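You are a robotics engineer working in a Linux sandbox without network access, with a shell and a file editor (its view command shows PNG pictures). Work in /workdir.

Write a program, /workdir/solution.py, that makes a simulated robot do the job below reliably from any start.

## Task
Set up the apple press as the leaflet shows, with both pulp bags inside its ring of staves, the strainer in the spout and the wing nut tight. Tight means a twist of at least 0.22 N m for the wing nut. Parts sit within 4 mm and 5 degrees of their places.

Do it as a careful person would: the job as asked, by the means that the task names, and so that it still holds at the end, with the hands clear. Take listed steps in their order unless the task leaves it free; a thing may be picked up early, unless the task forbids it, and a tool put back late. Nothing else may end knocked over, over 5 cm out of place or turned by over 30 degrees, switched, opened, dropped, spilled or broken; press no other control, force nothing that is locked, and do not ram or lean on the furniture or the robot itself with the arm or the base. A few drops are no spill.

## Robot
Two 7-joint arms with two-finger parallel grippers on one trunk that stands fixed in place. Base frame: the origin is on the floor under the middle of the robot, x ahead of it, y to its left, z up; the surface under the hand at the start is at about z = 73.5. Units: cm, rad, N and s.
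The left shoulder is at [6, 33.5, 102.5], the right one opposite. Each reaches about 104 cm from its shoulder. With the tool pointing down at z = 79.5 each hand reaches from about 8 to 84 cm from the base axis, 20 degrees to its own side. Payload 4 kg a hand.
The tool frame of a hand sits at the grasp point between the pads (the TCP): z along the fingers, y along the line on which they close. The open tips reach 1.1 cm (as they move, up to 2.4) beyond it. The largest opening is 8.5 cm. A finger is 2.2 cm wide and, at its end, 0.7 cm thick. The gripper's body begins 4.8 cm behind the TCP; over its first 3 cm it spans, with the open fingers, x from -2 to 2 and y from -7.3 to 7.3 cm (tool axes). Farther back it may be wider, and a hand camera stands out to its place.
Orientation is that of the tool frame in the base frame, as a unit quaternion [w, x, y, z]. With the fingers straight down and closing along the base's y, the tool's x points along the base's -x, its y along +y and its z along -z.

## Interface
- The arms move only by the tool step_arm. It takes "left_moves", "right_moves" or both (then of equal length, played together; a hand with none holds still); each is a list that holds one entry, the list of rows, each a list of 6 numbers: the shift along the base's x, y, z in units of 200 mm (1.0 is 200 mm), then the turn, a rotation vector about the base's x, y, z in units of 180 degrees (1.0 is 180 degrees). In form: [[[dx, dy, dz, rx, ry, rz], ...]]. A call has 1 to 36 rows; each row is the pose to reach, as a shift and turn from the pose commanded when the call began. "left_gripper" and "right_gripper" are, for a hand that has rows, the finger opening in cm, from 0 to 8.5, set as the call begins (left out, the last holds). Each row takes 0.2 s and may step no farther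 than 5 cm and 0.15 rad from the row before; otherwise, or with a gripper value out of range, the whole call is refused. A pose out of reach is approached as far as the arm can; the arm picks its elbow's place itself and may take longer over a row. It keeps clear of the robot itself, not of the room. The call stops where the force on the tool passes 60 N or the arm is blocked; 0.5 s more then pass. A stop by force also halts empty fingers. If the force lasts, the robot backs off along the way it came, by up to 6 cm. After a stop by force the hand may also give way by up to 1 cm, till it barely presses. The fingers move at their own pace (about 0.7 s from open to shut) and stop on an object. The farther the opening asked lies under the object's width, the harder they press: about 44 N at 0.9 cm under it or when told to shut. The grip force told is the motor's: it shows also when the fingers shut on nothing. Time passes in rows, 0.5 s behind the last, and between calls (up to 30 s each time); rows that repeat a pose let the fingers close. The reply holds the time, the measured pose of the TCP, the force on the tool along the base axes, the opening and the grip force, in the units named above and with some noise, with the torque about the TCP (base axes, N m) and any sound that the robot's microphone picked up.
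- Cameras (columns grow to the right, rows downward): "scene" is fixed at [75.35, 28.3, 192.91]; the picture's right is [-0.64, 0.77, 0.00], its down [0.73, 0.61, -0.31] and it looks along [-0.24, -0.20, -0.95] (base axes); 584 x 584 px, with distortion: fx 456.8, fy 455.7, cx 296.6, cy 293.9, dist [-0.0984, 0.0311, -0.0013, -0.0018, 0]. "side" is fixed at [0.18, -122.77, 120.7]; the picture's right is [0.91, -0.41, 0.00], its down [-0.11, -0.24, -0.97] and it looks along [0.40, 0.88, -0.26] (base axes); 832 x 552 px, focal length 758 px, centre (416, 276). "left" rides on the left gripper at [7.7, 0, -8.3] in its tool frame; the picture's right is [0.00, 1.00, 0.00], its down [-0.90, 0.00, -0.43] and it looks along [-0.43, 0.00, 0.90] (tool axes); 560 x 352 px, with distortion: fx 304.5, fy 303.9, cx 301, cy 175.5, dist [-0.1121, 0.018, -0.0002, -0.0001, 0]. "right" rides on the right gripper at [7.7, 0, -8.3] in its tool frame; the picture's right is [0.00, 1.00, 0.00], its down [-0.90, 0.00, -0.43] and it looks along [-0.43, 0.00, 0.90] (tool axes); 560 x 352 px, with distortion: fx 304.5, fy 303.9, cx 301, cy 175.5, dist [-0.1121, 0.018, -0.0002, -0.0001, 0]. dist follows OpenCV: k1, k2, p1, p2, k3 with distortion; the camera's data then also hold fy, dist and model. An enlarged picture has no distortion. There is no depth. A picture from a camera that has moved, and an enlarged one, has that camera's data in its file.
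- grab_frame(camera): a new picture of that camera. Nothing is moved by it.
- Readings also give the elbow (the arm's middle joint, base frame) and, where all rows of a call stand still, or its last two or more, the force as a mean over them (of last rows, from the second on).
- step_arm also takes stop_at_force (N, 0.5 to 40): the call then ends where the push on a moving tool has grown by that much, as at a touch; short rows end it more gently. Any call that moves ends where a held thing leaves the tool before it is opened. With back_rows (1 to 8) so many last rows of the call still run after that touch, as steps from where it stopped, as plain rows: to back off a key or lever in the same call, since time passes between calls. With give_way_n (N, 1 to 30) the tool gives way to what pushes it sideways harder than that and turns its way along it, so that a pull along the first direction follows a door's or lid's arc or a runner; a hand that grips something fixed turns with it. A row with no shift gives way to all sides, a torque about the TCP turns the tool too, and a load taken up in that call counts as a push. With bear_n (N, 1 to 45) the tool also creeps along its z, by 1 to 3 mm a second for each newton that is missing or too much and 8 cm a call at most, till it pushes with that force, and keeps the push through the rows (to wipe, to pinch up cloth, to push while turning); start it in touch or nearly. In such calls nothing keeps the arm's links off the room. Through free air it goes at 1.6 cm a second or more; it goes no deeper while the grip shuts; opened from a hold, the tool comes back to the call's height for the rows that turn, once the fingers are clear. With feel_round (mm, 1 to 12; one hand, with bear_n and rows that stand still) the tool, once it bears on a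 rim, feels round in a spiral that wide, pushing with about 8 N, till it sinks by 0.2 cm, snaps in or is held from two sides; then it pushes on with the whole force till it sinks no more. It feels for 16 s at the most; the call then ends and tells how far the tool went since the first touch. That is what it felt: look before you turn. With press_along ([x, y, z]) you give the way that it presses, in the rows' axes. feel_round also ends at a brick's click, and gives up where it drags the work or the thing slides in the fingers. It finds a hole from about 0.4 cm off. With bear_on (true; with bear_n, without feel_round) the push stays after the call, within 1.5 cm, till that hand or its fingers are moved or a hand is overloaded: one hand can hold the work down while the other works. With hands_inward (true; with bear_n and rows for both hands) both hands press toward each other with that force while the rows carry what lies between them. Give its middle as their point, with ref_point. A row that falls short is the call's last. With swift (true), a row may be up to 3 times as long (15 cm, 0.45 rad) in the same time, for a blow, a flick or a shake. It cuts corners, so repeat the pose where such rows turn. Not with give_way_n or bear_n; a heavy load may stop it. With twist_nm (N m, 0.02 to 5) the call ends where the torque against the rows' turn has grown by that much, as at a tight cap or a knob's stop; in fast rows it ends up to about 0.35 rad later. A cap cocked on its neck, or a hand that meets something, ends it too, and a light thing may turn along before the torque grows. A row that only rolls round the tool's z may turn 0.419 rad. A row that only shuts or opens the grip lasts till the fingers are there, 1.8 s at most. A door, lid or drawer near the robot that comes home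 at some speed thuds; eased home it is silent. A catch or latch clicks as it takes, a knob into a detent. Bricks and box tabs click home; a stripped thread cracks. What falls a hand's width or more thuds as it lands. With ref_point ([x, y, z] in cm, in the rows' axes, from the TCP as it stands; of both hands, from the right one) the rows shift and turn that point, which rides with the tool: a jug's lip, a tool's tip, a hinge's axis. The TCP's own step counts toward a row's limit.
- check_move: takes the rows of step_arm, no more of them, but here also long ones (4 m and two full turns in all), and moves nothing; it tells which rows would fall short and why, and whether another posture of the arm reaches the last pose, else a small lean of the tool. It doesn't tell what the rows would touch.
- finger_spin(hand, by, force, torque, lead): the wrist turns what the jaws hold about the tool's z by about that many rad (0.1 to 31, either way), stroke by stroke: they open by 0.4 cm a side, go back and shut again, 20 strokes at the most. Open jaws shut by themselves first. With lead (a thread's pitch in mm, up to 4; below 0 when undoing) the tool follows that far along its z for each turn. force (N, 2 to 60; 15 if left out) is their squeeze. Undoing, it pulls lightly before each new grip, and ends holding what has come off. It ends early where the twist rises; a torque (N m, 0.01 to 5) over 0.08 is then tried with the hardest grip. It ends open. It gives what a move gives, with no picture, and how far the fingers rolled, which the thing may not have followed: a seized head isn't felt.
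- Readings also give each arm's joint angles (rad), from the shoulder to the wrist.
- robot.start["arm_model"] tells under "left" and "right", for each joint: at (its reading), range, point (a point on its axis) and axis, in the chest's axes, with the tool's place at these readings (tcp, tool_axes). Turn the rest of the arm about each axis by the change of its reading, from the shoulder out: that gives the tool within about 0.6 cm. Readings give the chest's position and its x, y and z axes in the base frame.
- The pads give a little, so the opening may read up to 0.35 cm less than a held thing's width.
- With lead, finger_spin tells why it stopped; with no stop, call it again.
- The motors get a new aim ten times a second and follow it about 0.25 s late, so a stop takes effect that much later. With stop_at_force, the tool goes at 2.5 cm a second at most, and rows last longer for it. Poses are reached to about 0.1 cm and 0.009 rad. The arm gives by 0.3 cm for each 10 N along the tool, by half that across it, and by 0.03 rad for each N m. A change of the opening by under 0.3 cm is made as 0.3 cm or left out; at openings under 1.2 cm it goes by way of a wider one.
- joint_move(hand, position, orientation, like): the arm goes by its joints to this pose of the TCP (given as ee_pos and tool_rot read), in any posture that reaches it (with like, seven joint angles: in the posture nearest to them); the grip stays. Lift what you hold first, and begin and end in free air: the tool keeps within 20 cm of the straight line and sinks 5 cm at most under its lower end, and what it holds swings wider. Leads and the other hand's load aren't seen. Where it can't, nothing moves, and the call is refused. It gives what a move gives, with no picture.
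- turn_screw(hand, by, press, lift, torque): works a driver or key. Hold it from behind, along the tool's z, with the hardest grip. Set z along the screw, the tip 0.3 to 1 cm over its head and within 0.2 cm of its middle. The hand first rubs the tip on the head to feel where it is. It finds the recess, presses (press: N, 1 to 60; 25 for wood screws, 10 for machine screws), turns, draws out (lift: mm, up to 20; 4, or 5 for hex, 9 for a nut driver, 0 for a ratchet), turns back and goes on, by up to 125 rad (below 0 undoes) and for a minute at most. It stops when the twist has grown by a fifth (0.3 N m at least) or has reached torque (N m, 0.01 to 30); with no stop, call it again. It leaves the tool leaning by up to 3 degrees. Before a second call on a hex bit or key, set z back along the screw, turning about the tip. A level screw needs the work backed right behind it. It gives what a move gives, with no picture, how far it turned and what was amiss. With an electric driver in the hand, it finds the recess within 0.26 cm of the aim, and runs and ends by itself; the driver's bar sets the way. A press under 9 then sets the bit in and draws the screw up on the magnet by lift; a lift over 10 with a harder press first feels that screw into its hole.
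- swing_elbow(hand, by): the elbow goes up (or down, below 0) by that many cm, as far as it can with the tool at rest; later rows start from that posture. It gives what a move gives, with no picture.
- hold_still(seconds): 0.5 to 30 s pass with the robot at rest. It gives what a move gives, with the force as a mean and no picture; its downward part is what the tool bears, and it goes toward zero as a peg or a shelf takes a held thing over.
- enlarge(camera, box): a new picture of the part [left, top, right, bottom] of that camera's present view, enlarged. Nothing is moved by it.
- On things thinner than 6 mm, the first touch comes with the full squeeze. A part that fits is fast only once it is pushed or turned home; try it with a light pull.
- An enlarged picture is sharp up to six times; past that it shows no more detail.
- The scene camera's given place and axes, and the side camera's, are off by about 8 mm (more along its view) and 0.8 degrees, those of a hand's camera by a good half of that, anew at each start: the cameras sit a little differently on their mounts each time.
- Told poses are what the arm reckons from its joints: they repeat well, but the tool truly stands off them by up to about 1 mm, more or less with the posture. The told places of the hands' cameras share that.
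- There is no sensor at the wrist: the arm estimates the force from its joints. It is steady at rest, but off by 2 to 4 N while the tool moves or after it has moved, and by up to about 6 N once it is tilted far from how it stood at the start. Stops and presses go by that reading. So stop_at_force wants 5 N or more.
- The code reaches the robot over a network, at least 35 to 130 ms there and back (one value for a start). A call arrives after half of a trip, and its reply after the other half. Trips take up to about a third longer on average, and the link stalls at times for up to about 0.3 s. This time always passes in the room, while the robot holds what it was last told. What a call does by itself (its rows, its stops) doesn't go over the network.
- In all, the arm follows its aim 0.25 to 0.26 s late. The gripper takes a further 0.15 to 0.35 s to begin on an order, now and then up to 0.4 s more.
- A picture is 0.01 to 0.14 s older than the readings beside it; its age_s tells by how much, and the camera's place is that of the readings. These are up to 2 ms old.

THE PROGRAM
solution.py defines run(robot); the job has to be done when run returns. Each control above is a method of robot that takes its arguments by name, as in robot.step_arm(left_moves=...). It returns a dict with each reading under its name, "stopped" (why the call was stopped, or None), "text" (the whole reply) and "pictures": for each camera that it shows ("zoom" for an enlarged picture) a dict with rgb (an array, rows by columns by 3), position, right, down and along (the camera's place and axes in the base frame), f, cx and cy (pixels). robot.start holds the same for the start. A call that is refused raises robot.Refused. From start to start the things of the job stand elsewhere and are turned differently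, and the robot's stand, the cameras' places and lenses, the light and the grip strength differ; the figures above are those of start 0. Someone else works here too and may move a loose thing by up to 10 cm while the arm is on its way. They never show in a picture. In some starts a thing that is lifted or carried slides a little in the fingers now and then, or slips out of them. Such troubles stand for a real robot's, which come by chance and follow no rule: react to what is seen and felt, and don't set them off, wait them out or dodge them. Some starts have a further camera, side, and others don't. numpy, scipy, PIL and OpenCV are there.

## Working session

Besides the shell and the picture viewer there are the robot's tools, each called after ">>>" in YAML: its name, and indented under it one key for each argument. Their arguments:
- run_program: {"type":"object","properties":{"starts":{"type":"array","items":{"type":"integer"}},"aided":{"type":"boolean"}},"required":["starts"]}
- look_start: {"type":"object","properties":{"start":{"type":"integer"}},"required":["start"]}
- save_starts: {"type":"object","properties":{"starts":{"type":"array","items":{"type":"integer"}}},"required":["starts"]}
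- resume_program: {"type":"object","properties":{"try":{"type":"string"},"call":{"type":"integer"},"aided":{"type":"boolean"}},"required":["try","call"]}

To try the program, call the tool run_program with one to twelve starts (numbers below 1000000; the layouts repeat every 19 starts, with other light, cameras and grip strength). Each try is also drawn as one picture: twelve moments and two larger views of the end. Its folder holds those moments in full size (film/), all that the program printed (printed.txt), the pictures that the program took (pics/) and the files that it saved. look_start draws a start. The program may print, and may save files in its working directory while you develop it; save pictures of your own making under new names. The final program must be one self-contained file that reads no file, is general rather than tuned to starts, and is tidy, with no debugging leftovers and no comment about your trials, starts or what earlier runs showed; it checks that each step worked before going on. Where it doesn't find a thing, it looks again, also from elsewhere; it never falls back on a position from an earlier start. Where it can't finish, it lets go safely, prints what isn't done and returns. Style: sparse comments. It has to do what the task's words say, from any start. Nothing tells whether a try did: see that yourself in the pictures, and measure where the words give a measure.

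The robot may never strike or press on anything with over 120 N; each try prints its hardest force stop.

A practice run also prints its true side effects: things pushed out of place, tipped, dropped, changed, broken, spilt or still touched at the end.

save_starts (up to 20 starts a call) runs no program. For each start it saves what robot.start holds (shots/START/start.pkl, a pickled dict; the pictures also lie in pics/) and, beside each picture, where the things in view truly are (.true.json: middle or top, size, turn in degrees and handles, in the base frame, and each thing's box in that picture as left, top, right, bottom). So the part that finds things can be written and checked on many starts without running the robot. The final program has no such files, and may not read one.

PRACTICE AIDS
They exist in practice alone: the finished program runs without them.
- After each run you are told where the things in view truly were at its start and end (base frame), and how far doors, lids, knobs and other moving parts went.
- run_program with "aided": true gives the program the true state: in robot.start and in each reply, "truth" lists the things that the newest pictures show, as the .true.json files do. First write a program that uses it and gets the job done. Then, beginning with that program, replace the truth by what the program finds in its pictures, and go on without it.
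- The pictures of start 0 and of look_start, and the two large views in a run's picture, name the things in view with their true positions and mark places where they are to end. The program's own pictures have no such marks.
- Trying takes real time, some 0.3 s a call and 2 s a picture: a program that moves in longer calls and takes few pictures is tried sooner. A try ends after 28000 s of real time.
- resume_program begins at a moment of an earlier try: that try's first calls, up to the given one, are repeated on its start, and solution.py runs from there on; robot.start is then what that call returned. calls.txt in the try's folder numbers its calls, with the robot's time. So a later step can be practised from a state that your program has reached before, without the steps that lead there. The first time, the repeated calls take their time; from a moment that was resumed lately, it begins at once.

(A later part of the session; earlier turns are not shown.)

```bash
cd /workdir; cat src/30_vision.py src/35_hunt.py
```

```text
# ---------------------------------------------------------------- vision

FREE = np.eye(6)
ON_TABLE = FREE[[0, 1, 5]]
SPANS = (0.4, 0.3, 0.2, 0.15, 0.1, 0.07)


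def ramp(x, low, high):
    return np.clip((x - low) / (high - low), 0, 1)


class View:
    """A hand camera's picture without distortion, and where it was taken from."""

    def __init__(self, picture, tcp, gap, error, margin):
        rgb = np.ascontiguousarray(picture["rgb"])
        self.f, self.centre = picture["f"], np.array([picture["cx"], picture["cy"]])
        if picture.get("dist") is not None:
            K = np.array([[self.f, 0, picture["cx"]], [0, picture.get("fy", self.f), picture["cy"]], [0, 0, 1]])
            straight = K.copy()
            straight[1, 1] = self.f
            rgb = cv2.undistort(rgb, K, np.array(picture["dist"], float), None, straight)
        self.rgb = rgb
        self.img = cv2.GaussianBlur(rgb.astype(np.float32), (0, 0), 0.7)
        u, _, vt = np.linalg.svd(np.array([picture["right"], picture["down"], picture["along"]], float).T)
        self.tool = pose(tcp, u @ vt @ MOUNT[:3, :3].T)
        self.correct(error)
        self.blocked = np.ones(rgb.shape[:2], np.uint8)
        self.blocked[3:-3, 3:-3] = 0
        self.cover([apply(self.tool, prism(oblong(a + margin, b + margin, x, y), z0, z1 + margin))
                    for _, x, y, a, b, z0, z1 in hand_shape(round(gap, 1)).bulk[:10]])
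        self.maps, self.grains = {}, {}

    def correct(self, error):
        T = self.tool @ MOUNT @ error
        self.C, self.R = pos(T), T[:3, :3]

    def project(self, P):
        q = (P - self.C) @ self.R
        return q[..., :2] / np.maximum(q[..., 2:], 0.5) * self.f + self.centre

    def look_up(self, image, P):
        uv = np.rint(self.project(P)).astype(int)
        h, w = image.shape[:2]
        return image[np.clip(uv[..., 1], 0, h - 1), np.clip(uv[..., 0], 0, w - 1)]

    def sees(self, P):
        return self.look_up(self.blocked, P) == 0

    def cover(self, solids, mask=None):
        for solid in solids:
            hull = cv2.convexHull(np.clip(self.project(solid), -9000, 9000).astype(np.int32))
            cv2.fillConvexPoly(self.blocked if mask is None else mask, hull, 1)

    def without(self, things):
        """This picture with those things masked."""
        view, mask = copy.copy(self), self.blocked.copy()
        self.cover([apply(t.T, skin(block)) for t in things for block in t.shape.bulk], mask)
        view.blocked = cv2.dilate(mask, np.ones((7, 7), np.uint8))
        return view

    def colour(self, name):
        """Colour classes from 0 to 1, judged against the table's grey."""
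        if not self.maps:
            r, g, b = np.log(self.img + 6).transpose(2, 0, 1)
            grey = (r - b < 0.12) & (g > np.log(50)) & (g < np.log(215)) & (g - r < 0.25) & (self.blocked == 0)
            warm0, red0, light0 = [np.median(c[grey]) if grey.sum() > 200 else np.median(c) for c in (r - b, r - g, g)]
            bleached = ramp(g - light0, 0.2, 0.5) * (0.15 * (g - b - (warm0 - red0) > 0.06) + 0.3 * (self.img[..., 1] > 245))
            self.maps = dict(warm=ramp(r - b - warm0 + bleached, 0.1, 0.22), red=ramp(r - g - red0, 0.4, 0.6), dark=-g,
                             paper=ramp(np.maximum(r, g) - light0, 0.2, 0.4))
        return self.maps[name]

    def grain(self, blur):
        """Sharp edges as vectors of twice their angle, blurred by so many pixels."""
        if not self.grains:
            sharp = np.log(self.img + 20) - cv2.GaussianBlur(np.log(self.img + 20), (0, 0), 2.0)
            gx, gy = [cv2.Sobel(sharp, cv2.CV_32F, *order, scale=0.125) for order in ((1, 0), (0, 1))]
            xx, yy, xy = (gx * gx).sum(2), (gy * gy).sum(2), (gx * gy).sum(2)
            self.grains[0] = np.dstack([yy - xx, -2 * xy]) / (xx + yy + 6 * np.median(xx + yy) + 1e-5)[..., None]
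        blur = round(blur, 1)
        if blur not in self.grains:
            self.grains[blur] = cv2.GaussianBlur(self.grains[0], (0, 0), blur)
        return self.grains[blur]

    def hidden(self, P, things):
        """Which points lie in or behind these things."""
        rays = (self.C - P) / np.linalg.norm(self.C - P, axis=1)[:, None]
        out = np.zeros(len(P), bool)
        for thing in things:
            to_middle = thing.middle - P
            t = (to_middle * rays).sum(1)
            near = ~out & (np.linalg.norm(to_middle - t[:, None] * rays, axis=1) < thing.shape.radius)
            if near.any():
                M, t = inv(thing.T), np.maximum(t[near] - thing.shape.radius, 0.1)
                start, way = apply(M, P[near]), rays[near] @ M[:3, :3].T
                least = np.inf
                for _ in range(14):
                    d = thing.shape.distance(start + t[:, None] * way)
                    least, t = np.minimum(least, d), t + np.maximum(d, 0.15)
                out[near] = least < 0.02
        return out

    def edges(self, shape, T, things=()):
        """The shape's edges that this picture should show: points, directions and shades."""
        solids = [apply(T, s) for s in shape.solids]
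        E = shape.creases if (self.C - apply(T, shape.high)) @ T[:3, 2] > 0 else shape.under
        out = [np.c_[apply(T, E[:, :3]), E[:, 3:6] @ T[:3, :3].T, E[:, 6]]]
        for solid in solids:
            uv = self.project(solid).astype(np.float32)
            hull = cv2.convexHull(uv, returnPoints=False)[:, 0]
            P, D = along(solid[hull], 6.0, measure=uv[hull])
            others = np.zeros_like(self.blocked)
            depth = norm(solid.mean(0) - self.C)
            self.cover([s for s in solids if s is not solid and norm(s.mean(0) - self.C) < depth + 0.5], others)
            out.append(np.c_[P, D, np.zeros(len(P))][self.look_up(others, P) == 0])
        E = np.vstack(out)
        E = E[self.sees(E[:, :3])]
        return E[~self.hidden(E[:, :3], things)]

    def headings(self, P, Q):
        """The picture's directions from points P to Q."""
        d = self.project(Q) - self.project(P)
        return d / (np.linalg.norm(d, axis=-1, keepdims=True) + 1e-9)

    def backing(self, grain, P, d):
        """How strongly the picture shows an edge along d at P."""
        g = self.look_up(grain, P)
        return self.sees(P) * (g[..., 0] * (d[..., 0] ** 2 - d[..., 1] ** 2) + g[..., 1] * 2 * d[..., 0] * d[..., 1])

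    def support(self, shape, T, things=()):
        """The share of the shape's edges that the picture shows, in the direction where it is least."""
        E = self.edges(shape, T, things)
        P, d = E[:, :3], self.headings(E[:, :3], E[:, :3] + 0.01 * E[:, 3:6])
        shown = d[self.backing(self.grain(max(1.2, 0.035 * self.f / norm(pos(T) - self.C))), P, d) > 0.12]
        return np.linalg.eigvals(np.linalg.solve(d.T @ d + 0.5 * np.eye(2), shown.T @ shown)).real.min()

    def match(self, E, span):
        """For each edge point: the way across it, and how far that way the picture's edge lies."""
        P, D = E[:, :3], E[:, 3:6]
        across = np.cross(D, self.C - P)
        across /= np.linalg.norm(across, axis=1)[:, None] + 1e-9
        pixel = (P - self.C) @ self.R[:, 2] / self.f
        width = max(1.5, span / np.median(pixel))
        k = np.arange(-np.ceil(width) - 1, np.ceil(width) + 1.1, 0.5)
        profile = 0
        for j in (-1, 0, 1):
            Q = P[:, None] + pixel[:, None, None] * (across[:, None] * k[:, None] + j * D[:, None])
            uv = self.project(Q).astype(np.float32)
            profile = profile + cv2.remap(self.img, uv, None, cv2.INTER_LINEAR, borderMode=cv2.BORDER_REPLICATE) / 3
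        slope = profile[:, 2:] - profile[:, :-2]
        k = k[1:-1]
        strength = np.linalg.norm(slope, axis=2) * (E[:, 6:] * slope.sum(2) <= 0)
        mid = strength[:, 1:-1]
        merit = np.sqrt(mid) * (mid >= strength[:, 2:]) * (mid > strength[:, :-2]) * np.exp(-0.5 * (k[1:-1] / width) ** 2)
        i, j = np.arange(len(P)), merit.argmax(1) + 1
        a, b, c = strength[i, j - 1], strength[i, j], strength[i, j + 1]
        offset = (k[j] + 0.25 * (a - c) / np.minimum(a - 2 * b + c, -1e-6)) * pixel
        return across, offset, (merit.max(1) > 0) & (b > 5)


def fit(views, shape, T, things=(), spans=SPANS, freedom=None, about=None, start=0.0, arm=None):
    """Moves T along the twists in freedom till the shape's edges lie on the pictures' edges.

    The size of a twist tells how likely that move is. With arm, that hand's camera error is fitted too."""
    if freedom is None:
        freedom = ON_TABLE if shape.period or abs(T[2, 2]) < 0.999 else ON_TABLE[:2]
    pivot = apply(T, shape.middle) if about is None else about
    n = len(freedom)
    total = np.zeros(n) + start
    for span in spans:
        twist, rows, offsets = total @ freedom, [], []
        for view in views:
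            E = view.edges(shape, twisted(T, twist, pivot), things)
            if not len(E):
                continue
            m, offset, found = view.match(E, span)
            J = np.c_[m, np.cross(E[:, :3] - pivot - twist[:3], m)] @ freedom.T
            if arm:
                J = np.c_[J, -m @ view.R, -np.cross(E[:, :3] - view.C, m) @ view.R]
            rows.append(J[found])
            offsets.append(offset[found])
        if sum(map(len, rows)) < 12:
            break
        J, e = np.vstack(rows), np.concatenate(offsets)
        x = np.zeros(J.shape[1])
        for _ in range(8):
            w = 1 / (1 + ((e - J @ x) / (0.35 * span)) ** 2) ** 2
            x = np.linalg.solve(J.T @ (J * w[:, None]) + 0.02 * np.eye(len(x)), J.T @ (w * e) - 0.02 * np.r_[total, 0 * x[n:]])
        total += x[:n]
        if arm:
            arm.cam_error = arm.cam_error @ pose(x[n:-3], rot_v(x[-3:]))
            for view in views:
                view.correct(arm.cam_error)
    return twisted(T, total @ freedom, pivot)


def best_of(views, shape, T, poses, things, step):
    """Of poses near T, about step apart, the index of the one whose edges the pictures support most."""
    moves, scores = np.array(poses) @ inv(T), np.zeros(len(poses))
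    for view in views:
        E = view.edges(shape, T, things)
        grain = view.grain(max(0.8, 0.5 * step * view.f / norm(pos(T) - view.C)))
        for i in range(0, len(moves) if len(E) else 0, 500):
            M = moves[i:i + 500]
            P, Q = [X @ M[:, :3, :3].transpose(0, 2, 1) + M[:, None, :3, 3] for X in (E[:, :3], E[:, :3] + 0.01 * E[:, 3:6])]
            scores[i:i + 500] += view.backing(grain, P, view.headings(P, Q)).sum(1)
    return int(scores.argmax())


def fit_leaning(views, shape, T, things):
    """The pose near T of a part that may lean on its foot."""
    poses = [turned(T, (*turn, 0), pos(T)) for turn in grid((0, 0), rad(7.7), rad(0.7))]
    T = poses[best_of(views, shape, T, poses, things, 0.14)]
    return fit(views, shape, T, things, freedom=FREE * [0.05, 0.05, 0.02, 0.3, 0.3, 1], about=pos(T))


def evidence(views, shape, T, things):
    """The support for a pose, leaving out the worst of several pictures; none where a like part is known to be."""
    if any(t.shape is shape and shape.distance(apply(inv(t.T) @ T, shape.middle)) < 0 for t in things):
        return 0.0
    return np.mean(sorted(view.support(shape, T, things) for view in views)[len(views) > 2:])


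def template_scores(views, colour, borders, places, yaw, margin):
    """How well the borders part a colour from the surroundings, for each place."""
    R = rot_z(yaw)[:2, :2]
    xy, normal = places[:, None] + borders[:, :2] @ R.T, borders[:, 2:4] @ R.T
    hits, seen = np.zeros(xy.shape[:2]), np.zeros(xy.shape[:2])
    for view in views:
        height = TABLE + np.where(((view.C[:2] - xy) * normal).sum(2) > 0, borders[:, 4], borders[:, 5])
        inner, outer = np.dstack([xy - margin * normal, height]), np.dstack([xy + 1.3 * margin * normal, height])
        valid = view.sees(inner) & view.sees(outer)
        a, b = view.look_up(view.colour(colour), inner), view.look_up(view.colour(colour), outer)
        hits += valid * (ramp(a - b, 0.03, 0.2) if colour == "dark" else a * (1 - b))
        seen += valid
    return (hits / np.maximum(seen, 1)).sum(1) / np.maximum((seen > 0).sum(1), 0.7 * len(borders))


def search(views, shape, centre, half, things=(), count=3):
    """The best poses on the table for a shape within a window, as (score, pose)."""
    posture = shape.posture
    score_at = functools.partial(template_scores, views, shape.colour, posture.borders)
    places, inside = grid(centre, half, 0.8), np.linalg.norm(posture.borders[:, :2], axis=1).min()
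    for thing in things:
        level = TABLE + (FLOOR if thing.shape is PAN else 1)
        places = places[thing.shape.distance(apply(inv(thing.T), np.c_[places, np.full(len(places), level)])) > 0.7 * inside]
    found = []
    for yaw in posture.yaws:
        near = places
        if len(posture.core):
            core = apply(flat(z=TABLE + posture.borders[:, 5].mean(), yaw=yaw), np.c_[posture.core, np.zeros(len(posture.core))])
            core = np.c_[places, np.zeros(len(places))][:, None] + core
            seen = np.array([v.sees(core) for v in views])
            hits = np.array([v.look_up(v.colour(shape.colour), core) for v in views]) * seen
            near = places[hits.sum((0, 2)) > 0.55 * seen.sum((0, 2)) + 0.3]
        if len(near):
            scores = score_at(near, yaw, 0.55)
            found += [(scores[i], near[i], yaw) for i in np.argsort(-scores)[:60]]
    peaks = []
    for _, xy, yaw in sorted(found, key=lambda f: -f[0]):
        if len(peaks) < count and all(norm(xy - other) > 1.2 * shape.radius for other, _ in peaks):
            peaks.append((xy, yaw))
    out = []
    for xy, yaw in peaks:
        for window, step, turn, margin in ((0.8, 0.27, rad(4), 0.35), (0.24, 0.12, rad(1.5), 0.22)):
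            near = grid(xy, window, step)
            tries = yaw + turn * np.arange(-2, 3) if shape.period else np.zeros(1)
            if shape is PAN and margin > 0.3:
                tries = np.arange(0, 2 * PI, turn)
            scores = np.array([score_at(near, a, margin) for a in tries])
            i, j = np.nonzero(scores >= scores.max() - 0.005)
            xy, yaw = near[j].mean(0), tries[i[0]] + wrap(tries[i] - tries[i[0]]).mean()
        out.append((float(score_at(xy[None], yaw, 0.5)[0]), flat(*xy, TABLE, yaw) @ posture.local))
    return sorted(out, key=lambda o: -o[0])


def hoop_pose(views, T, things):
    """The hoop near T: first its ring, then its lugs, by their edges alone."""
    poses = [shifted(T, (x, y, 0)) for x, y in grid((0, 0), 2.1, 0.14)]
    T = poses[best_of(views, HOOP, T, poses, things, 0.14)]
    poses = [T @ flat(yaw=a) for a in rad(np.arange(0, 180, 0.7))]
    return poses[best_of(views, LUGS, T, poses, (), 0.14)]


def holes_down(views, T, things):
    """The strainer's pose with its foot at the end where the pictures show its holes."""
    ends = []
    for z in (0.95, 2.85):
        x, z = grid((0, z), (0.9, 0.6), 0.1).T
        P = apply(T, np.c_[x, 0 * x, z])
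        busy = [np.linalg.norm(v.look_up(v.grain(0.5), P), axis=1)[v.sees(P) & ~v.hidden(P, things)]
                for v in views if abs(unit(v.C - pos(T)) @ T[:3, 1]) > 0.4]
        ends.append(np.concatenate(busy + [np.full(30, 0.2)]).mean())
    return T @ STRAINER.flip if ends[1] > ends[0] else T


# ---------------------------------------------------------------- finding a part that has fallen

@functools.lru_cache(None)
def wires_of(shape):
    """Points on a shape's sharp edges, from its middle: place, direction and the two faces' normals."""
    out = [np.c_[shape.creases[:, :6], np.tile(UP, (len(shape.creases), 2))]]
    for solid in shape.solids:
        hull = ConvexHull(solid)
        N = hull.equations[:, :3]
        for i, j in itertools.product(range(len(N)), range(3)):
            k = hull.neighbors[i, j]
            if k > i and N[i] @ N[k] < 0.85:
                a, b = solid[np.delete(hull.simplices[i], j)]
                n = int(norm(b - a) / 0.1) + 1
                P = a + np.outer((np.arange(n) + 0.5) / n, b - a)
                out.append(np.c_[P, np.tile(np.r_[unit(b - a), N[i], N[k]], (n, 1))])
    return np.vstack(out) - np.r_[shape.middle, np.zeros(9)]


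class Field:
    """The distance from the known things, on a grid over a part of the table."""
    STEP = 0.25

    def __init__(self, centre, half, things):
        self.origin = np.r_[centre[:2] - half, TABLE + 0.1]
        self.d = np.ones((int(2 * half / self.STEP),) * 2 + (84,), np.float32)
        for thing in things:
            corners, vague = apply(thing.T, thing.shape.cloud), 1.0 * (thing.shape in (LEAFLET, JUG))
            low, high = self.index(corners.min(0) - 2), self.index(corners.max(0) + 2) + 1
            part = self.d[tuple(map(slice, low, high))]
            layer = np.indices((1,) + part.shape[1:])[:, 0].transpose(1, 2, 0) + low
            for i in range(len(part)):
                d = thing.shape.distance(apply(inv(thing.T), self.origin + self.STEP * (layer + [i, 0, 0])))
                part[i] = np.minimum(part[i], np.maximum(d - vague, -0.1) if vague else d)

    def index(self, P):
        return np.clip(np.rint((P - self.origin) / self.STEP).astype(int), 0, np.array(self.d.shape) - 1)

    def at(self, P):
        return self.d[tuple(np.moveaxis(self.index(P), -1, 0))]


def edge_points(views, field, count=1500):
    """Points in free space at which the pictures agree on an edge, and the edges' directions."""
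    P = field.origin + field.STEP * np.argwhere(field.d > 0.2)
    strong = [(np.linalg.norm(v.grain(1), axis=2) > 0.2) & (v.blocked == 0) for v in views]
    P = P[sum(v.look_up(s, P).astype(int) for v, s in zip(views, strong)) >= min(3, len(views))]
    scatter = 0
    for v in views:
        g = v.look_up(v.grain(1), P)
        a = 0.5 * np.arctan2(g[:, 1], g[:, 0])
        n = np.cross(np.c_[np.cos(a), np.sin(a)] @ v.R[:, :2].T, P - v.C)
        n *= np.sqrt(np.linalg.norm(g, axis=1) / (n * n).sum(1))[:, None]
        scatter = scatter + n[:, :, None] * n[:, None]
    D = np.linalg.eigh(scatter)[1][:, :, 0]
    merit = sum(np.minimum(0.5, v.backing(v.grain(1), P + t * D, v.headings(P, P + 0.01 * D)))
                for v in views for t in (-0.6, -0.3, 0, 0.3, 0.6))
    best = spread(P, merit, 1.5, 6)[:count]
    return P[best], D[best]


def spread(P, merit, size, each):
    """The indices of the best points, with only so many in each cube of a size."""
    taken, chosen = collections.Counter(), []
    for i in np.argsort(-merit)[:20000]:
        cube = tuple(P[i] // size)
        taken[cube] += 1
        if taken[cube] <= each:
            chosen.append(i)
    return np.array(chosen, int)


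def random_frames(D, rng):
    """Rotations whose x lies along D."""
    Y = np.cross(D, rng.normal(size=D.shape))
    Y /= np.linalg.norm(Y, axis=1)[:, None]
    return np.stack([D, Y, np.cross(D, Y)], axis=2)


def wire_scores(views, field, wires, blur, p, R):
    """How well the pictures back the wires at each pose; a part neither floats nor lies in other things."""
    scores = []
    for i in range(0, len(p), 2000):
        P, D, A, B = [wires[:, k:k + 3] @ R[i:i + 2000].transpose(0, 2, 1) for k in (0, 3, 6, 9)]
        P = P + p[i:i + 2000, None]
        room, height = field.at(P), P[..., 2] - TABLE
        total = -8 * (np.maximum(0, -0.15 - room) + np.maximum(0, -0.1 - height))
        for v in views:
            facing = np.maximum(((v.C - P) * A).sum(2), ((v.C - P) * B).sum(2)) > 0
            total = total + facing * ((room > 0.1) * v.backing(v.grain(blur), P, v.headings(P, P + 0.01 * D)) - 0.03)
        scores.append(total.mean(1) - 0.2 * np.clip(np.minimum(room, height).min(1) - 0.3, 0, 1))
    return np.concatenate(scores)


def hunt(views, shape, centre, half, things, count=6, tries=120000):
    """Likely poses of a part that may lie any way round: its edges are laid on those seen, then refined."""
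    rng, field, W = np.random.default_rng(0), Field(centre, half, things), wires_of(shape)
    seeds, ways = edge_points(views, field)
    if not len(seeds):
        return []
    i, j = rng.integers(len(seeds), size=tries), rng.integers(len(W), size=tries)
    R = random_frames(ways[i] * rng.choice([-1, 1], (tries, 1)), rng) @ random_frames(W[j, 3:6], rng).transpose(0, 2, 1)
    p = seeds[i] - (R @ W[j, :3, None])[..., 0]
    for blur, keep, each, points in ((2.5, 500, 12, 40), (2.5, 160, 6, 90), (1.8, 70, 4, 150), (1.2, 30, 3, 200)):
        score = functools.partial(wire_scores, views, field, W[rng.permutation(len(W))[:points]], blur)
        s = score(p, R)
        best = spread(p, s, 2.0, each)[:keep]
        p, R, s = p[best], R[best], s[best]
        for _ in range(40):
            step = 0.12 * blur * rng.random((len(p), 1))
            turn = step * rng.normal(size=p.shape) * rng.choice([0.3, 1, 3], step.shape) / shape.radius
            q, S = p + step * rng.normal(size=p.shape), Rotation.from_rotvec(turn).as_matrix() @ R
            t = score(q, S)
            p[t > s], R[t > s], s = q[t > s], S[t > s], np.maximum(s, t)
    return [shape.head_up(pose(p[k] - R[k] @ shape.middle, R[k])) for k in spread(p, s, 0.7, 1)[:count]]


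def fit_freely(views, shape, T, things):
    """The better of two fits, with its evidence: in all six ways, and flat on the table."""
    T = fit(views, shape, T, things, SPANS, FREE)
    axis = max(np.vstack([T[:3, :3].T, -T[:3, :3].T]), key=lambda a: a[2])
    level = turned(T, unit(np.cross(axis, UP) + 1e-9) * np.arccos(min(axis[2], 1)), apply(T, shape.middle))
    level = fit(views, shape, raised(level, -shape.foot(level)), things)
    fits = [(evidence(views, shape, P, things) + bonus, P) for P, bonus in ((shape.head_up(T), 0), (shape.head_up(level), 0.03))]
    return max(fits, key=lambda f: f[0])
```

```bash
cd /workdir; cat src/40_motion.py src/45_grasps.py src/50_scene.py
```

```text
# ---------------------------------------------------------------- free paths and viewpoints

CLUTTER = Shape("whatever may have been moved", [box(90, 120, 0, 3.0, 60)])
CLUTTER.cloud = CLUTTER.cloud[:0]


class Bench:
    """The two arms among the things on the table."""

    def __init__(self, robot):
        self.left, self.right = self.arms = Arm(robot, "left"), Arm(robot, "right")
        self.things, self.lost, self.parked = [], [], set()

    def others(self, *apart):
        return [t for t in self.things if t not in apart and t not in self.lost]

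    def partner(self, arm):
        return self.left if arm is self.right else self.right

    def room(self, arm, gap, T, enough):
        """The clearance of a hand, with what it holds, at a pose."""
        things = self.others(arm.held) + [Thing(CLUTTER, flat(z=TABLE)), self.partner(arm).body]
        least = clearance(hand_shape(round(gap, 1)), T, things, enough)
        return clearance(arm.held.shape, T @ arm.held.local, things, least) if arm.held else least

    def ascent(self, arm, T, gap):
        """Poses up from T as far as the arm gets, leaning toward its shoulder or away where it needs that."""
        poses, axis, lean = [T], unit(np.cross(UP, arm.shoulder - pos(T))), 0
        limit = max(1.2, min(arm.solve(T)[1], 3) + 0.3)
        for height in np.arange(2.5, 127 - T[2, 3], 2.5):
            for lean in lean + np.array([0, 3, -3, 6, -6, 10, -10, 15, -15]):
                P = turned(raised(T, height), rad(lean) * axis, pos(T) + height * UP)
                if arm.solve(P)[1] < limit and (lean == 0 or self.room(arm, gap, P, 0.2) >= 0.2):
                    poses.append(P)
                    break
            else:
                break
        return poses

    def route(self, arm, goal, gap):
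        """The lowest way up, across by the joints and down that keeps clear of everything."""
        ends, best = (self.ascent(arm, arm.aim, arm.gap), self.ascent(arm, goal, gap)), (0, None)
        for level in np.arange(min(arm.T[2, 3], goal[2, 3], 120) + 1.2, 128, 2.5):
            up, down = [[T for T in poses if T[2, 3] < level] or poses[:1] for poses in ends]
            q0, q1 = arm.solve(up[-1])[0] if len(up) > 1 else arm.q, arm.solve(down[-1])[0]
            least = 3.5
            for T in arm.arc(up[-1], q0, down[-1], q1) if q1 is not None else ():
                least = self.room(arm, gap, T, least)
                if least <= best[0]:
                    break
            if least > best[0] and q1 is not None:
                best = least, (up, down[::-1], q1)
            if best[0] >= 3.5:
                break
        if best[0] <= max(0, 0.9 * min(self.room(arm, gap, T, 1) for T in (arm.T, goal))):
            raise Trouble("no free way for the %s arm" % arm.side)
        return best[1]

    def travel(self, arm, goal, gap=None, alone=True):
        """Takes a hand to a pose, with the other arm out of the way; gap is the opening to arrive with."""
        if alone:
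            self.park(self.partner(arm))
        self.parked.discard(arm)
        up, down, q = self.route(arm, goal, gap or arm.gap)
        while len(up) > 1:
            arm.move(*up[1:])
            arm.expect(up[-1])
            up, down, q = self.route(arm, goal, gap or arm.gap)
        arm.jaws(gap or arm.gap)
        arm.swing(down[0], q)
        if len(down) > 1:
            arm.move(*down[1:])
            arm.expect(goal)

    def park(self, arm):
        if arm not in self.parked:
            self.travel(arm, pose((30, 54 * arm.sign, 110), hand_rot(PI)), alone=False)
            self.parked.add(arm)

    def viewpoints(self, arm, point, distance, tilts=(0, 12, 24, 36), sides=(0,)):
        """Poses from which the hand's camera faces a point, as (cost, pose), cheapest first.

        The camera is tilted toward the shoulder, or so many degrees to a side of it."""
        axis, found = unit(np.cross(UP, arm.shoulder - point)), []
        for tilt, side, yaw in itertools.product(rad(tilts), rad(sides), rad(np.arange(0, 360, 20))):
            R = rot_v(tilt * rot_z(side) @ axis) @ hand_rot(yaw, CAMERA_PITCH) @ MOUNT[:3, :3]
            T = pose(point - distance * R[:, 2], R) @ inv(MOUNT)
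            q, cost = arm.solve(T)
            if cost < 1.5:
                found.append((cost + 2 * tilt - abs(side) + 0.1 * abs(q[4:] - arm.q[4:]).sum(), T))
        return (f for f in sorted(found, key=lambda f: f[0]) if self.room(arm, WIDE, f[1], 3.5) >= 3.5)

    def overlook(self, point, distance=34):
        """Brings a camera above a point and returns its arm."""
        options = [(cost + 0.3 * (arm in self.parked), T, arm) for arm in self.arms
                   for cost, T in itertools.islice(self.viewpoints(arm, point, distance), 1)]
        if not options:
            raise Trouble("no camera gets a view of the place")
        _, T, arm = min(options, key=lambda o: o[0])
        self.travel(arm, T, WIDE)
        return arm

    def look_round(self, point, distance, points=None):
        """Pictures of a place from above and from three sides."""
        arm = self.overlook(point, distance)
        views = [arm.view(points)]
        for sides in ((110, 85, 60), (0,), (-110, -85, -60)):
            for _, T in itertools.islice(self.viewpoints(arm, point, distance, (27, 37), sides), 1):
                self.travel(arm, T)
                views.append(arm.view(points))
        return views


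# ---------------------------------------------------------------- grasps

HOVER = 5.0
Grasp = collections.namedtuple("Grasp", "tool width before after cost")
# A part rests at T; the hand has it slack higher. It clears the site along pull and then up by rise, the open hand along way.
Site = collections.namedtuple("Site", "T holder place cost slack rise pull way", defaults=(None, ANYWHERE, 0, 0, HOVER, 0 * UP, UP))
Plan = collections.namedtuple("Plan", "cost arm thing grasp start goal onward", defaults=(None,))


def grasps(point, yaw, pad, openings, pitches, cost=0.0, frame=np.eye(4)):
    """Tool poses in a part's frame with the point pad behind the tips; openings: on the part, before and after."""
    rotations = [hand_rot(yaw, pitch) for pitch in rad(pitches)]
    return [Grasp(frame @ pose(point - R[:, 2] * (reach(openings[0]) - pad), R), *openings, cost) for R in rotations]


def by_faces(point, pad, openings, cost, pitches=np.arange(-180, 180, 22.5)):
    """Grasps that close along a part's z, from all round."""
    return [g for way in (1, -1) for g in grasps((0, 0, 0), 0, pad, openings, way * np.r_[pitches], cost, pose(point, rot_v((way * PI / 2, 0, 0))))]


def slanted(height, yaw, depth, openings, pitches, cost):
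    """Grasps for a lying part: the fingers' lower corners reach depth beyond its axis."""
    out = []
    for pitch, way in itertools.product(pitches, (1, -1)):
        point = rot_z(yaw) @ [way * (1.1 * np.cos(rad(pitch)) - depth), 0, height]
        out += grasps(point, yaw, 0, openings, [way * pitch], cost)
    return out


LEANS = np.array([0, -10, 10, -20, 20, -30, 30, -40, 40, 50])
SLANTS = np.array([40, 50, 60, 75, 90])
ALL_ROUND = np.arange(-180, 180, 22.5)
GRASPS = {
    STRAINER: grasps((0, 0, 3.2), PI / 2, 0.6, (2.6, 3.8, 3.3), LEANS) + grasps((0, 0, 3.2), 0, 0.6, (0.3, 1.8, 1.5), LEANS, 1)
    + [g for height, cost in ((2.6, 1), (1.1, 2)) for yaw, openings in ((PI / 2, (2.6, 4.0, 3.3)), (0, (0.3, 1.8, 1.5)))
       for g in slanted(height, yaw, 0.17, openings, SLANTS, cost)],
    STAVE: grasps((0, 0, 10.2), 0, 0.85, (1.2, 2.6, 1.9), LEANS) + grasps((0, 0, 10.2), PI / 2, 0.85, (2.2, 3.4, 2.9), LEANS, 1.5)
    + [g for height, pitches, cost in ((8.8, SLANTS, 1), (7.0, (50, 70, 90), 2), (5.5, (70, 90), 2.5))
       for yaw, openings in ((PI / 2, (2.2, 3.6, 2.9)), (0, (1.2, 2.6, 1.9))) for g in slanted(height, yaw, 0.5, openings, pitches, cost)],
    BAG: [g for side, way, (off, before, cost) in itertools.product((1, -1), (1, -1), ((1.9, 5.6, 0), (2.3, 5.6, 0.4), (2.2, 4.3, 2)))
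          for g in grasps((0, side * off, 5.0), way * PI / 2, 0.85, (3.9, before, 4.25), side * way * np.array([12, 20, 28, 36]), cost)]
    + grasps((0, 0, 4.8), PI / 2, 0.85, (4.05, 5.6, 4.7), LEANS[:7], 1) + grasps((0, 0, 4.8), -PI / 2, 0.85, (4.05, 5.6, 4.7), LEANS[:7], 1)
    + [g for y, cost in ((2.2, 1), (-2.2, 1), (0, 1.5)) for g in by_faces((-0.3, y, 3), 0.9, (6.0, 7.4, 6.8), cost)],
    HOOP: [g for (yaw, cost), x, frame in itertools.product(((PI, 0), (0, 2)), (8.35, 8.6), (np.eye(4), HOOP.flip)) for g in
           grasps((x, 0, 1.0), yaw, 0.6, (1.4, 3.0, 2.4), LEANS, cost + 2 * (x - 8.35), frame)],
    PLATE: grasps((0, 0, 2.7), 0, 0.7, (3.2, 4.6, 3.9), LEANS) + by_faces((0, 3.9, 0.7), 0.9, (1.4, 2.8, 2.4), 2),
    BLOCK: grasps((0, 0, 2.5), 0, 1.0, (4.8, 6.4, 5.6), np.r_[LEANS, -50, 60, 70]) + by_faces((0, 0, 1.8), 0.6, (3.6, 5.0, 4.4), 1, [0]),
    WASHER: [g for tips, cost in ((-0.35, 0), (0, 1), (0.12, 3)) for g in grasps((0, 0, tips), 0, 0, (3.2, 4.4, 4.0), LEANS[:7], cost)],
    NUT: grasps((0, 0, 2.1), PI / 2, 0.7, (8.0, WIDE, WIDE), (60, 70, 50, 30, 10, 0))
    + grasps((0, 0, 2.1), PI / 2, 0.7, (8.0, WIDE, WIDE), (80, 90, 110, -10, -30, -50, -60, -70, -90, -110), 1.5)
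    + grasps((0, 0, 1.7), PI / 2, 0.7, (8.0, WIDE, WIDE), (135, 160, 180, -160, -135), 1.5)
    + grasps((0, 0, 1.3), 0, 0.7, (2.78, 4.2, 3.5), LEANS, 1) + grasps((2.9, 0, 2.1), 0, 0.7, (0.7, 2.2, 1.8), ALL_ROUND, 2)
    + grasps((3.3, 0, 2.6), 0, 0.45, (0.7, 1.6, 1.5), LEANS, 3.5)
    + by_faces((0, 0, 1.07), 0.7, (2.13, 3.4, 2.9), 1, (0, 12, -12)),
}


def ways_off(tool):
    """The ways by which an open hand may come and go: up along the fingers' faces, or backward."""
    closing, ahead = tool[:3, 1], tool[:3, 2]
    return [unit(UP - closing[2] * closing), -ahead] if abs(closing[2]) < 0.7 else [unit(-ahead * [1, 1, 0])]


def hand_room(grasp, gap, site, things):
    """The clearance, up to 0.8, of a hand that opens so wide at a site, and its best way off."""
    tool = raised(site.T, site.slack) @ grasp.tool

    def least_along(opening, shifts, least):
        for shift in shifts:
            if least > 0:
                T = shifted(tool, shift) @ flat(z=reach(grasp.width) - reach(opening))
                least = clearance(hand_shape(opening), T, things, least)
        return least

    over_table = apply(tool @ flat(z=reach(grasp.width) - reach(gap)), hand_shape(gap).cloud)[:, 2].min() - TABLE
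    room = least_along(gap, [0 * UP], min(0.8, over_table + 0.15))
    room = least_along(grasp.width, [site.pull + h * UP for h in (0.5, 2, 4, 7)], room)
    return max(((least_along(gap, np.outer((1.5, 3, HOVER, 8), way), room) - 0.03 * k, way)
                for k, way in enumerate(ways_off(tool))), key=lambda o: o[0])


def shaft(shape, T, things):
    """How far a part has to rise from this pose to be clear of the other things."""
    return next((h + 1 for h in range(26, 5, -1) if clearance(shape, raised(T, h), things, 1.2) < 1.2), 6)


def starts_of(thing, pan):
    """The thing's site, in each of its like poses; from under the pan it is drawn out sideways."""
    pull = 0 * UP
    while thing.middle[2] < TABLE + 4 and any(clearance(thing.shape, shifted(thing.T, pull + h * UP), [pan], 0.5) < 0.3
                                              for h in range(2, 8)):
        pull += unit((thing.middle - pos(pan.T)) * [1, 1, 0])
    return [Site(T, thing.holder, thing.place or ANYWHERE, pull=pull) for T in thing.shape.likes(thing.T)]


def goals_of(shape, sites, things):
    """Every way to set a part at one of these sites."""
    goals = []
    for site in sites:
        if site.holder:
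            site = site._replace(rise=shaft(shape, site.T, things))
        poses = [site.T @ spin for spin in spins(0)] if site.place.landmark is SPINDLE else shape.likes(site.T)
        goals += [site._replace(T=T, slack=slack, cost=site.cost + 3 * k) for k, slack in enumerate(site.place.slack) for T in poses]
    return goals


def best_site(arm, grasp, gap, sites, things, bound):
    """The site at which a hand works most easily with this grasp, and the cost; None if that is over bound."""
    options = []
    for site in sites:
        tool = raised(site.T, site.slack) @ grasp.tool
        lean = PI - tilt_of(tool)
        cost = site.cost + lean * (lean + 0.3)
        if lean < rad(95) and cost < bound:
            options.append((cost, arm.solve(tool)[1], tool, site))
    best = bound, None
    for cost, strain, tool, site in sorted(options, key=lambda o: o[0] + o[1]):
        if cost + strain >= best[0]:
            break
        cost += max(strain, arm.solve(shifted(tool, site.pull + site.rise * UP))[1])
        if cost < best[0]:
            room, way = hand_room(grasp, gap, site, things)
            if room > 0.08 and cost + 4 * (0.8 - room) ** 2 < best[0]:
                best = cost + 4 * (0.8 - room) ** 2, site._replace(way=way)
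    return best


def plan_move(holds, thing, starts, goals, things):
    """The cheapest way to bring a part to one of the goals, or None; holds lists (arm, grasp, cost)."""
    best, alone = Plan(16.0, *[None] * 5), [Thing(thing.shape, np.eye(4))]
    for arm, grasp, cost in holds:
        if cost < best.cost and clearance(hand_shape(grasp.before), grasp.tool, alone, 1) > 0.04:
            taking, start = best_site(arm, grasp, grasp.before, starts, things, best.cost - cost)
            if start:
                setting, goal = best_site(arm, grasp, grasp.after, goals, things, best.cost - cost - taking)
                if goal:
                    best = Plan(cost + taking + setting, arm, thing, grasp, start, goal)
    return best if best.arm else None


# ---------------------------------------------------------------- finding the parts

TABLE_WINDOW = (52, 12), (32, 66)
BACK_WINDOW = (85, 15), (25, 60)
SURE, CERTAIN = 0.45, 0.75


def misfit(T, site):
    """How far a part at T is from its home in a site, where 1 is too far; only the bags and the hoop have play there."""
    shape = site.place.shape
    shift = apply(T, shape.middle) - apply(site.T, shape.middle)
    angle = tilt_of(T) if shape is NUT or not shape.period else min(norm(difference(T, P)[1]) for P in shape.likes(site.T))
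    distance, degrees = (0.4, 5) if shape in (BAG, HOOP) else (0.55, 9)
    return max(norm(shift[:2]) / distance, angle / rad(degrees), shift[2] / 0.35, -shift[2] / 1.5)


class Scene(Bench):
    def __init__(self, robot):
        super().__init__(robot)
        self.pan = self.outline = None

    def add(self, shape, T):
        thing = Thing(shape, T)
        self.things.append(thing)
        if shape in (RACK, TRAY):
            self.things += [Thing(place.shape, place.local, thing, place) for place in PLACES[shape]]
        return thing

    def every(self, shape):
        return [t for t in self.things if t.shape is shape]

    def inside(self, holder):
        return [t for t in self.things if t.holder is holder]

    def sites(self, shape, *kinds):
        """The empty places for a shape in holders of these kinds."""
        return [Site(holder.T @ place.local, holder, place) for kind in kinds for holder in self.every(kind)
                for place in PLACES[kind] if place.shape is shape and not any(t.place is place for t in self.inside(holder))]

    def survey(self, shift):
        """Pictures of the whole table from above, with the arms that took them."""
        rows, views = [(41, 15), (52, 4), (66, -9)], []
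        for arm, y, stops in ((self.right, -26, rows), (self.left, 16, rows), (self.left, 52, rows[::-1])):
            for x, back in stops:
                R = hand_rot(PI + rad(2 * shift), CAMERA_PITCH - rad(back))
                self.travel(arm, pose(np.array([x - abs(shift) / 2, y + shift, 120]) - R @ pos(MOUNT), R), WIDE)
                views.append((arm, arm.view()))
        return views

    def calibrate(self, arm):
        """Finds how the camera sits on the hand from several views of the pan."""
        options, chosen, views = list(self.viewpoints(arm, pos(self.pan.T) + SOCKET_TOP * UP, 38, (15, 25, 35))), [], []
        if not options:
            return False
        for _ in range(5):
            chosen.append(max(options, key=lambda o: min([norm(difference(o[1], T)[1]) for T in chosen] + [2]) - 0.2 * o[0])[1])
        for T in sorted(chosen, key=lambda T: arm.solve(T)[0][6]):
            self.travel(arm, T)
            views.append(arm.view(apply(self.pan.T, PAN.creases[:, :3])))
        T = fit(views, PAN, self.pan.T, spans=(0.9, 0.7, 0.5, 0.4, 0.3, 0.2, 0.15, 0.1, 0.08, 0.08), arm=arm)
        self.pan.move(blend(self.pan.T, T, 0.5) if any(a.calibrated for a in self.arms) else T)
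        arm.calibrated = min(view.support(PAN, T) for view in views) > SURE and evidence(views, SPOUT, T, ()) > SURE
        return arm.calibrated

    def find_pan(self):
        """Finds the pan and calibrates both cameras on it; returns pictures of the whole table."""
        for shift in (0, 7, -7):
            self.things, self.lost = [], []
            for arm in self.arms:
                arm.cam_error, arm.calibrated = np.eye(4), False
            survey = self.survey(shift)
            for _, T in search([view for _, view in survey], PAN, *TABLE_WINDOW)[:1]:
                self.pan = self.add(PAN, T)
                if all(self.calibrate(arm) for arm in self.arms):
                    for arm, view in survey:
                        view.correct(arm.cam_error)
                    return [view for _, view in survey]
        raise Hopeless("the pan is not to be found")

    def take_stock(self):
        views, missing = self.find_pan(), []
        for shape in (LEAFLET, JUG, RACK, RACK, PLATE, TRAY, NUT, BAG, BAG, HOOP, BLOCK):
            fixture = shape in (LEAFLET, JUG)
            found = search(views, shape, *(BACK_WINDOW if fixture else TABLE_WINDOW), self.things)
            if found and found[0][0] > (0.45 if fixture else 0.3):
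                self.add(shape, found[0][1])
            elif not fixture:
                missing.append(shape)
        for thing in sorted(self.inside(None), key=lambda t: -t.middle[1]):
            if thing.shape not in (PAN, LEAFLET, JUG) and not self.inspect(thing):
                self.lost.append(thing)
        self.outline = cv2.convexHull(np.array([t.T[:2, 3] for t in self.others()], np.float32))
        self.lost += [self.add(shape, self.pan.T) for shape in missing]

    def confirm(self, thing, view, spans=SPANS, need=SURE):
        """Fits a thing to a picture; keeps the result if the picture bears it out."""
        others = self.others(thing) + [arm.body for arm in self.arms if arm.held is thing]
        T = fit([view], thing.shape, thing.T, others, spans, ON_TABLE[:2] if thing.place and thing.shape is STRAINER else None)
        support = view.support(thing.shape, T, others)
        if support < 0.8 and thing.shape not in PLACES:
            tilted = fit_leaning([view], thing.shape, thing.T if thing.place else T, others)
            support, T = max((support, T), (view.support(thing.shape, tilted, others) - 0.15, tilted), key=lambda f: f[0])
        if support > need:
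            thing.move(T)
        return support > need

    def inspect(self, thing):
        """A close look from above; of a rack or tray also which way round it stands."""
        contents = self.inside(thing) if thing is not self.pan else []
        view = self.overlook(thing.middle).view(np.vstack([t.surround(1.5) for t in [thing] + contents]))
        if thing.shape is HOOP:
            thing.move(hoop_pose([view], thing.T, self.others(thing)))
        if not self.confirm(thing, view, (0.7, 0.5) + SPANS):
            return False
        if contents:
            def backing(T):
                return sum(view.support(t.shape, fit([view], t.shape, T @ t.local)) for t in contents)
            thing.move(max(thing.shape.likes(thing.T), key=backing))
        return True

    def examine(self, thing):
        """Close pictures from several sides tell how a part lies and whether it sits in a place; returns the evidence."""
        shape, others = thing.shape, self.others(thing)
        views = self.look_round(thing.middle, 32, thing.surround(1.5))
        starts = [thing.T, thing.T @ shape.flip] + hunt(views, shape, thing.middle, shape.radius + 2, others, 3)
        sure, T = max((fit_freely(views, shape, T, others) for T in starts), key=lambda f: f[0])
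        thing.put(holes_down(views, T, others) if shape is STRAINER else T)
        for site in self.sites(shape, *PLACES):
            if sure > SURE and misfit(thing.T, site) < 1:
                thing.put(thing.T, site.holder, site.place)
        return sure

    def guesses(self, thing, point):
        """Poses near a point at which the pictures suggest the thing, the likeliest first."""
        views, shape, others = self.look_round(point, 38), thing.shape, self.others(thing, *self.inside(thing))
        poses = [T for score, T in search(views, shape, point, 22, others) if score > 0.3] if shape.posture else []
        if shape in PLACES:
            return poses
        seated = [fit_leaning(views, shape, site.T, others) for site in self.sites(shape, *PLACES) if norm(pos(site.T) - point) < 25]
        found = [(evidence(views, shape, T, others) + 0.08, T) for T in seated]
        for T in poses + hunt(views, shape, point, 22, others):
            found.append(fit_freely(views, shape, hoop_pose(views, T, others) if shape is HOOP else T, others))
        for T in hunt([view.without(others) for view in views], shape, point, 22, others, 2):
            sure, T = fit_freely(views, shape, T, others)
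            found.append((sure + 0.2, T))
        found = [(sure, T, apply(T, shape.middle)) for sure, T in sorted(found, key=lambda f: -f[0]) if sure > 0.25]
        return [T for k, (_, T, middle) in enumerate(found) if all(norm(middle - f[2]) > 1.5 for f in found[:k])][:4]

    def locate(self, thing):
        """Looks for a thing round its last place, then all over the table."""
        holder = thing.holder
        if holder and not self.inspect(holder):
            self.locate(holder)
        last, best = thing.middle[:2], (SURE, None)
        for x, y in [last, *sorted(grid((54, 17), (14, 56), 28), key=lambda xy: norm(xy - last))]:
            with contextlib.suppress(Trouble):
                for T in self.guesses(thing, np.array([x, y, TABLE + 3])):
                    thing.put(T)
                    sure = self.inspect(thing) if thing.shape in PLACES else self.examine(thing)
                    if sure > CERTAIN:
                        return
                    best = max(best, (sure, (thing.T, thing.holder, thing.place)), key=lambda b: b[0])
        if not best[1]:
            raise Hopeless("the %s is not to be found" % thing.shape.name)
        thing.put(*best[1])

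    def inland(self, point):
        """How far a point lies inside the outline of the things as they first stood, and so on the table."""
        return cv2.pointPolygonTest(self.outline, floats(point[:2]), True)

    def free_spots(self, thing):
        """Points on the table with room for a part."""
        points = np.array([(*xy, TABLE) for xy in grid(*TABLE_WINDOW, 2.0) if self.inland(xy) > 2])
        room = np.min([t.shape.distance(apply(inv(t.T), points + z * UP)) for t in self.others(thing) for z in (1, 5)], axis=0)
        room -= thing.shape.radius
        merit = np.minimum(room, 12) - 0.15 * abs(np.array([self.strain(p) for p in points]) - 52)
        spots = []
        for i in np.argsort(-merit):
            if room[i] > 1.5 and all(norm(points[i] - spot) > 14 for spot in spots):
                spots.append(points[i])
        return spots[:4]

    def strain(self, point):
        return min(norm((point - arm.shoulder)[:2]) for arm in self.arms)
```

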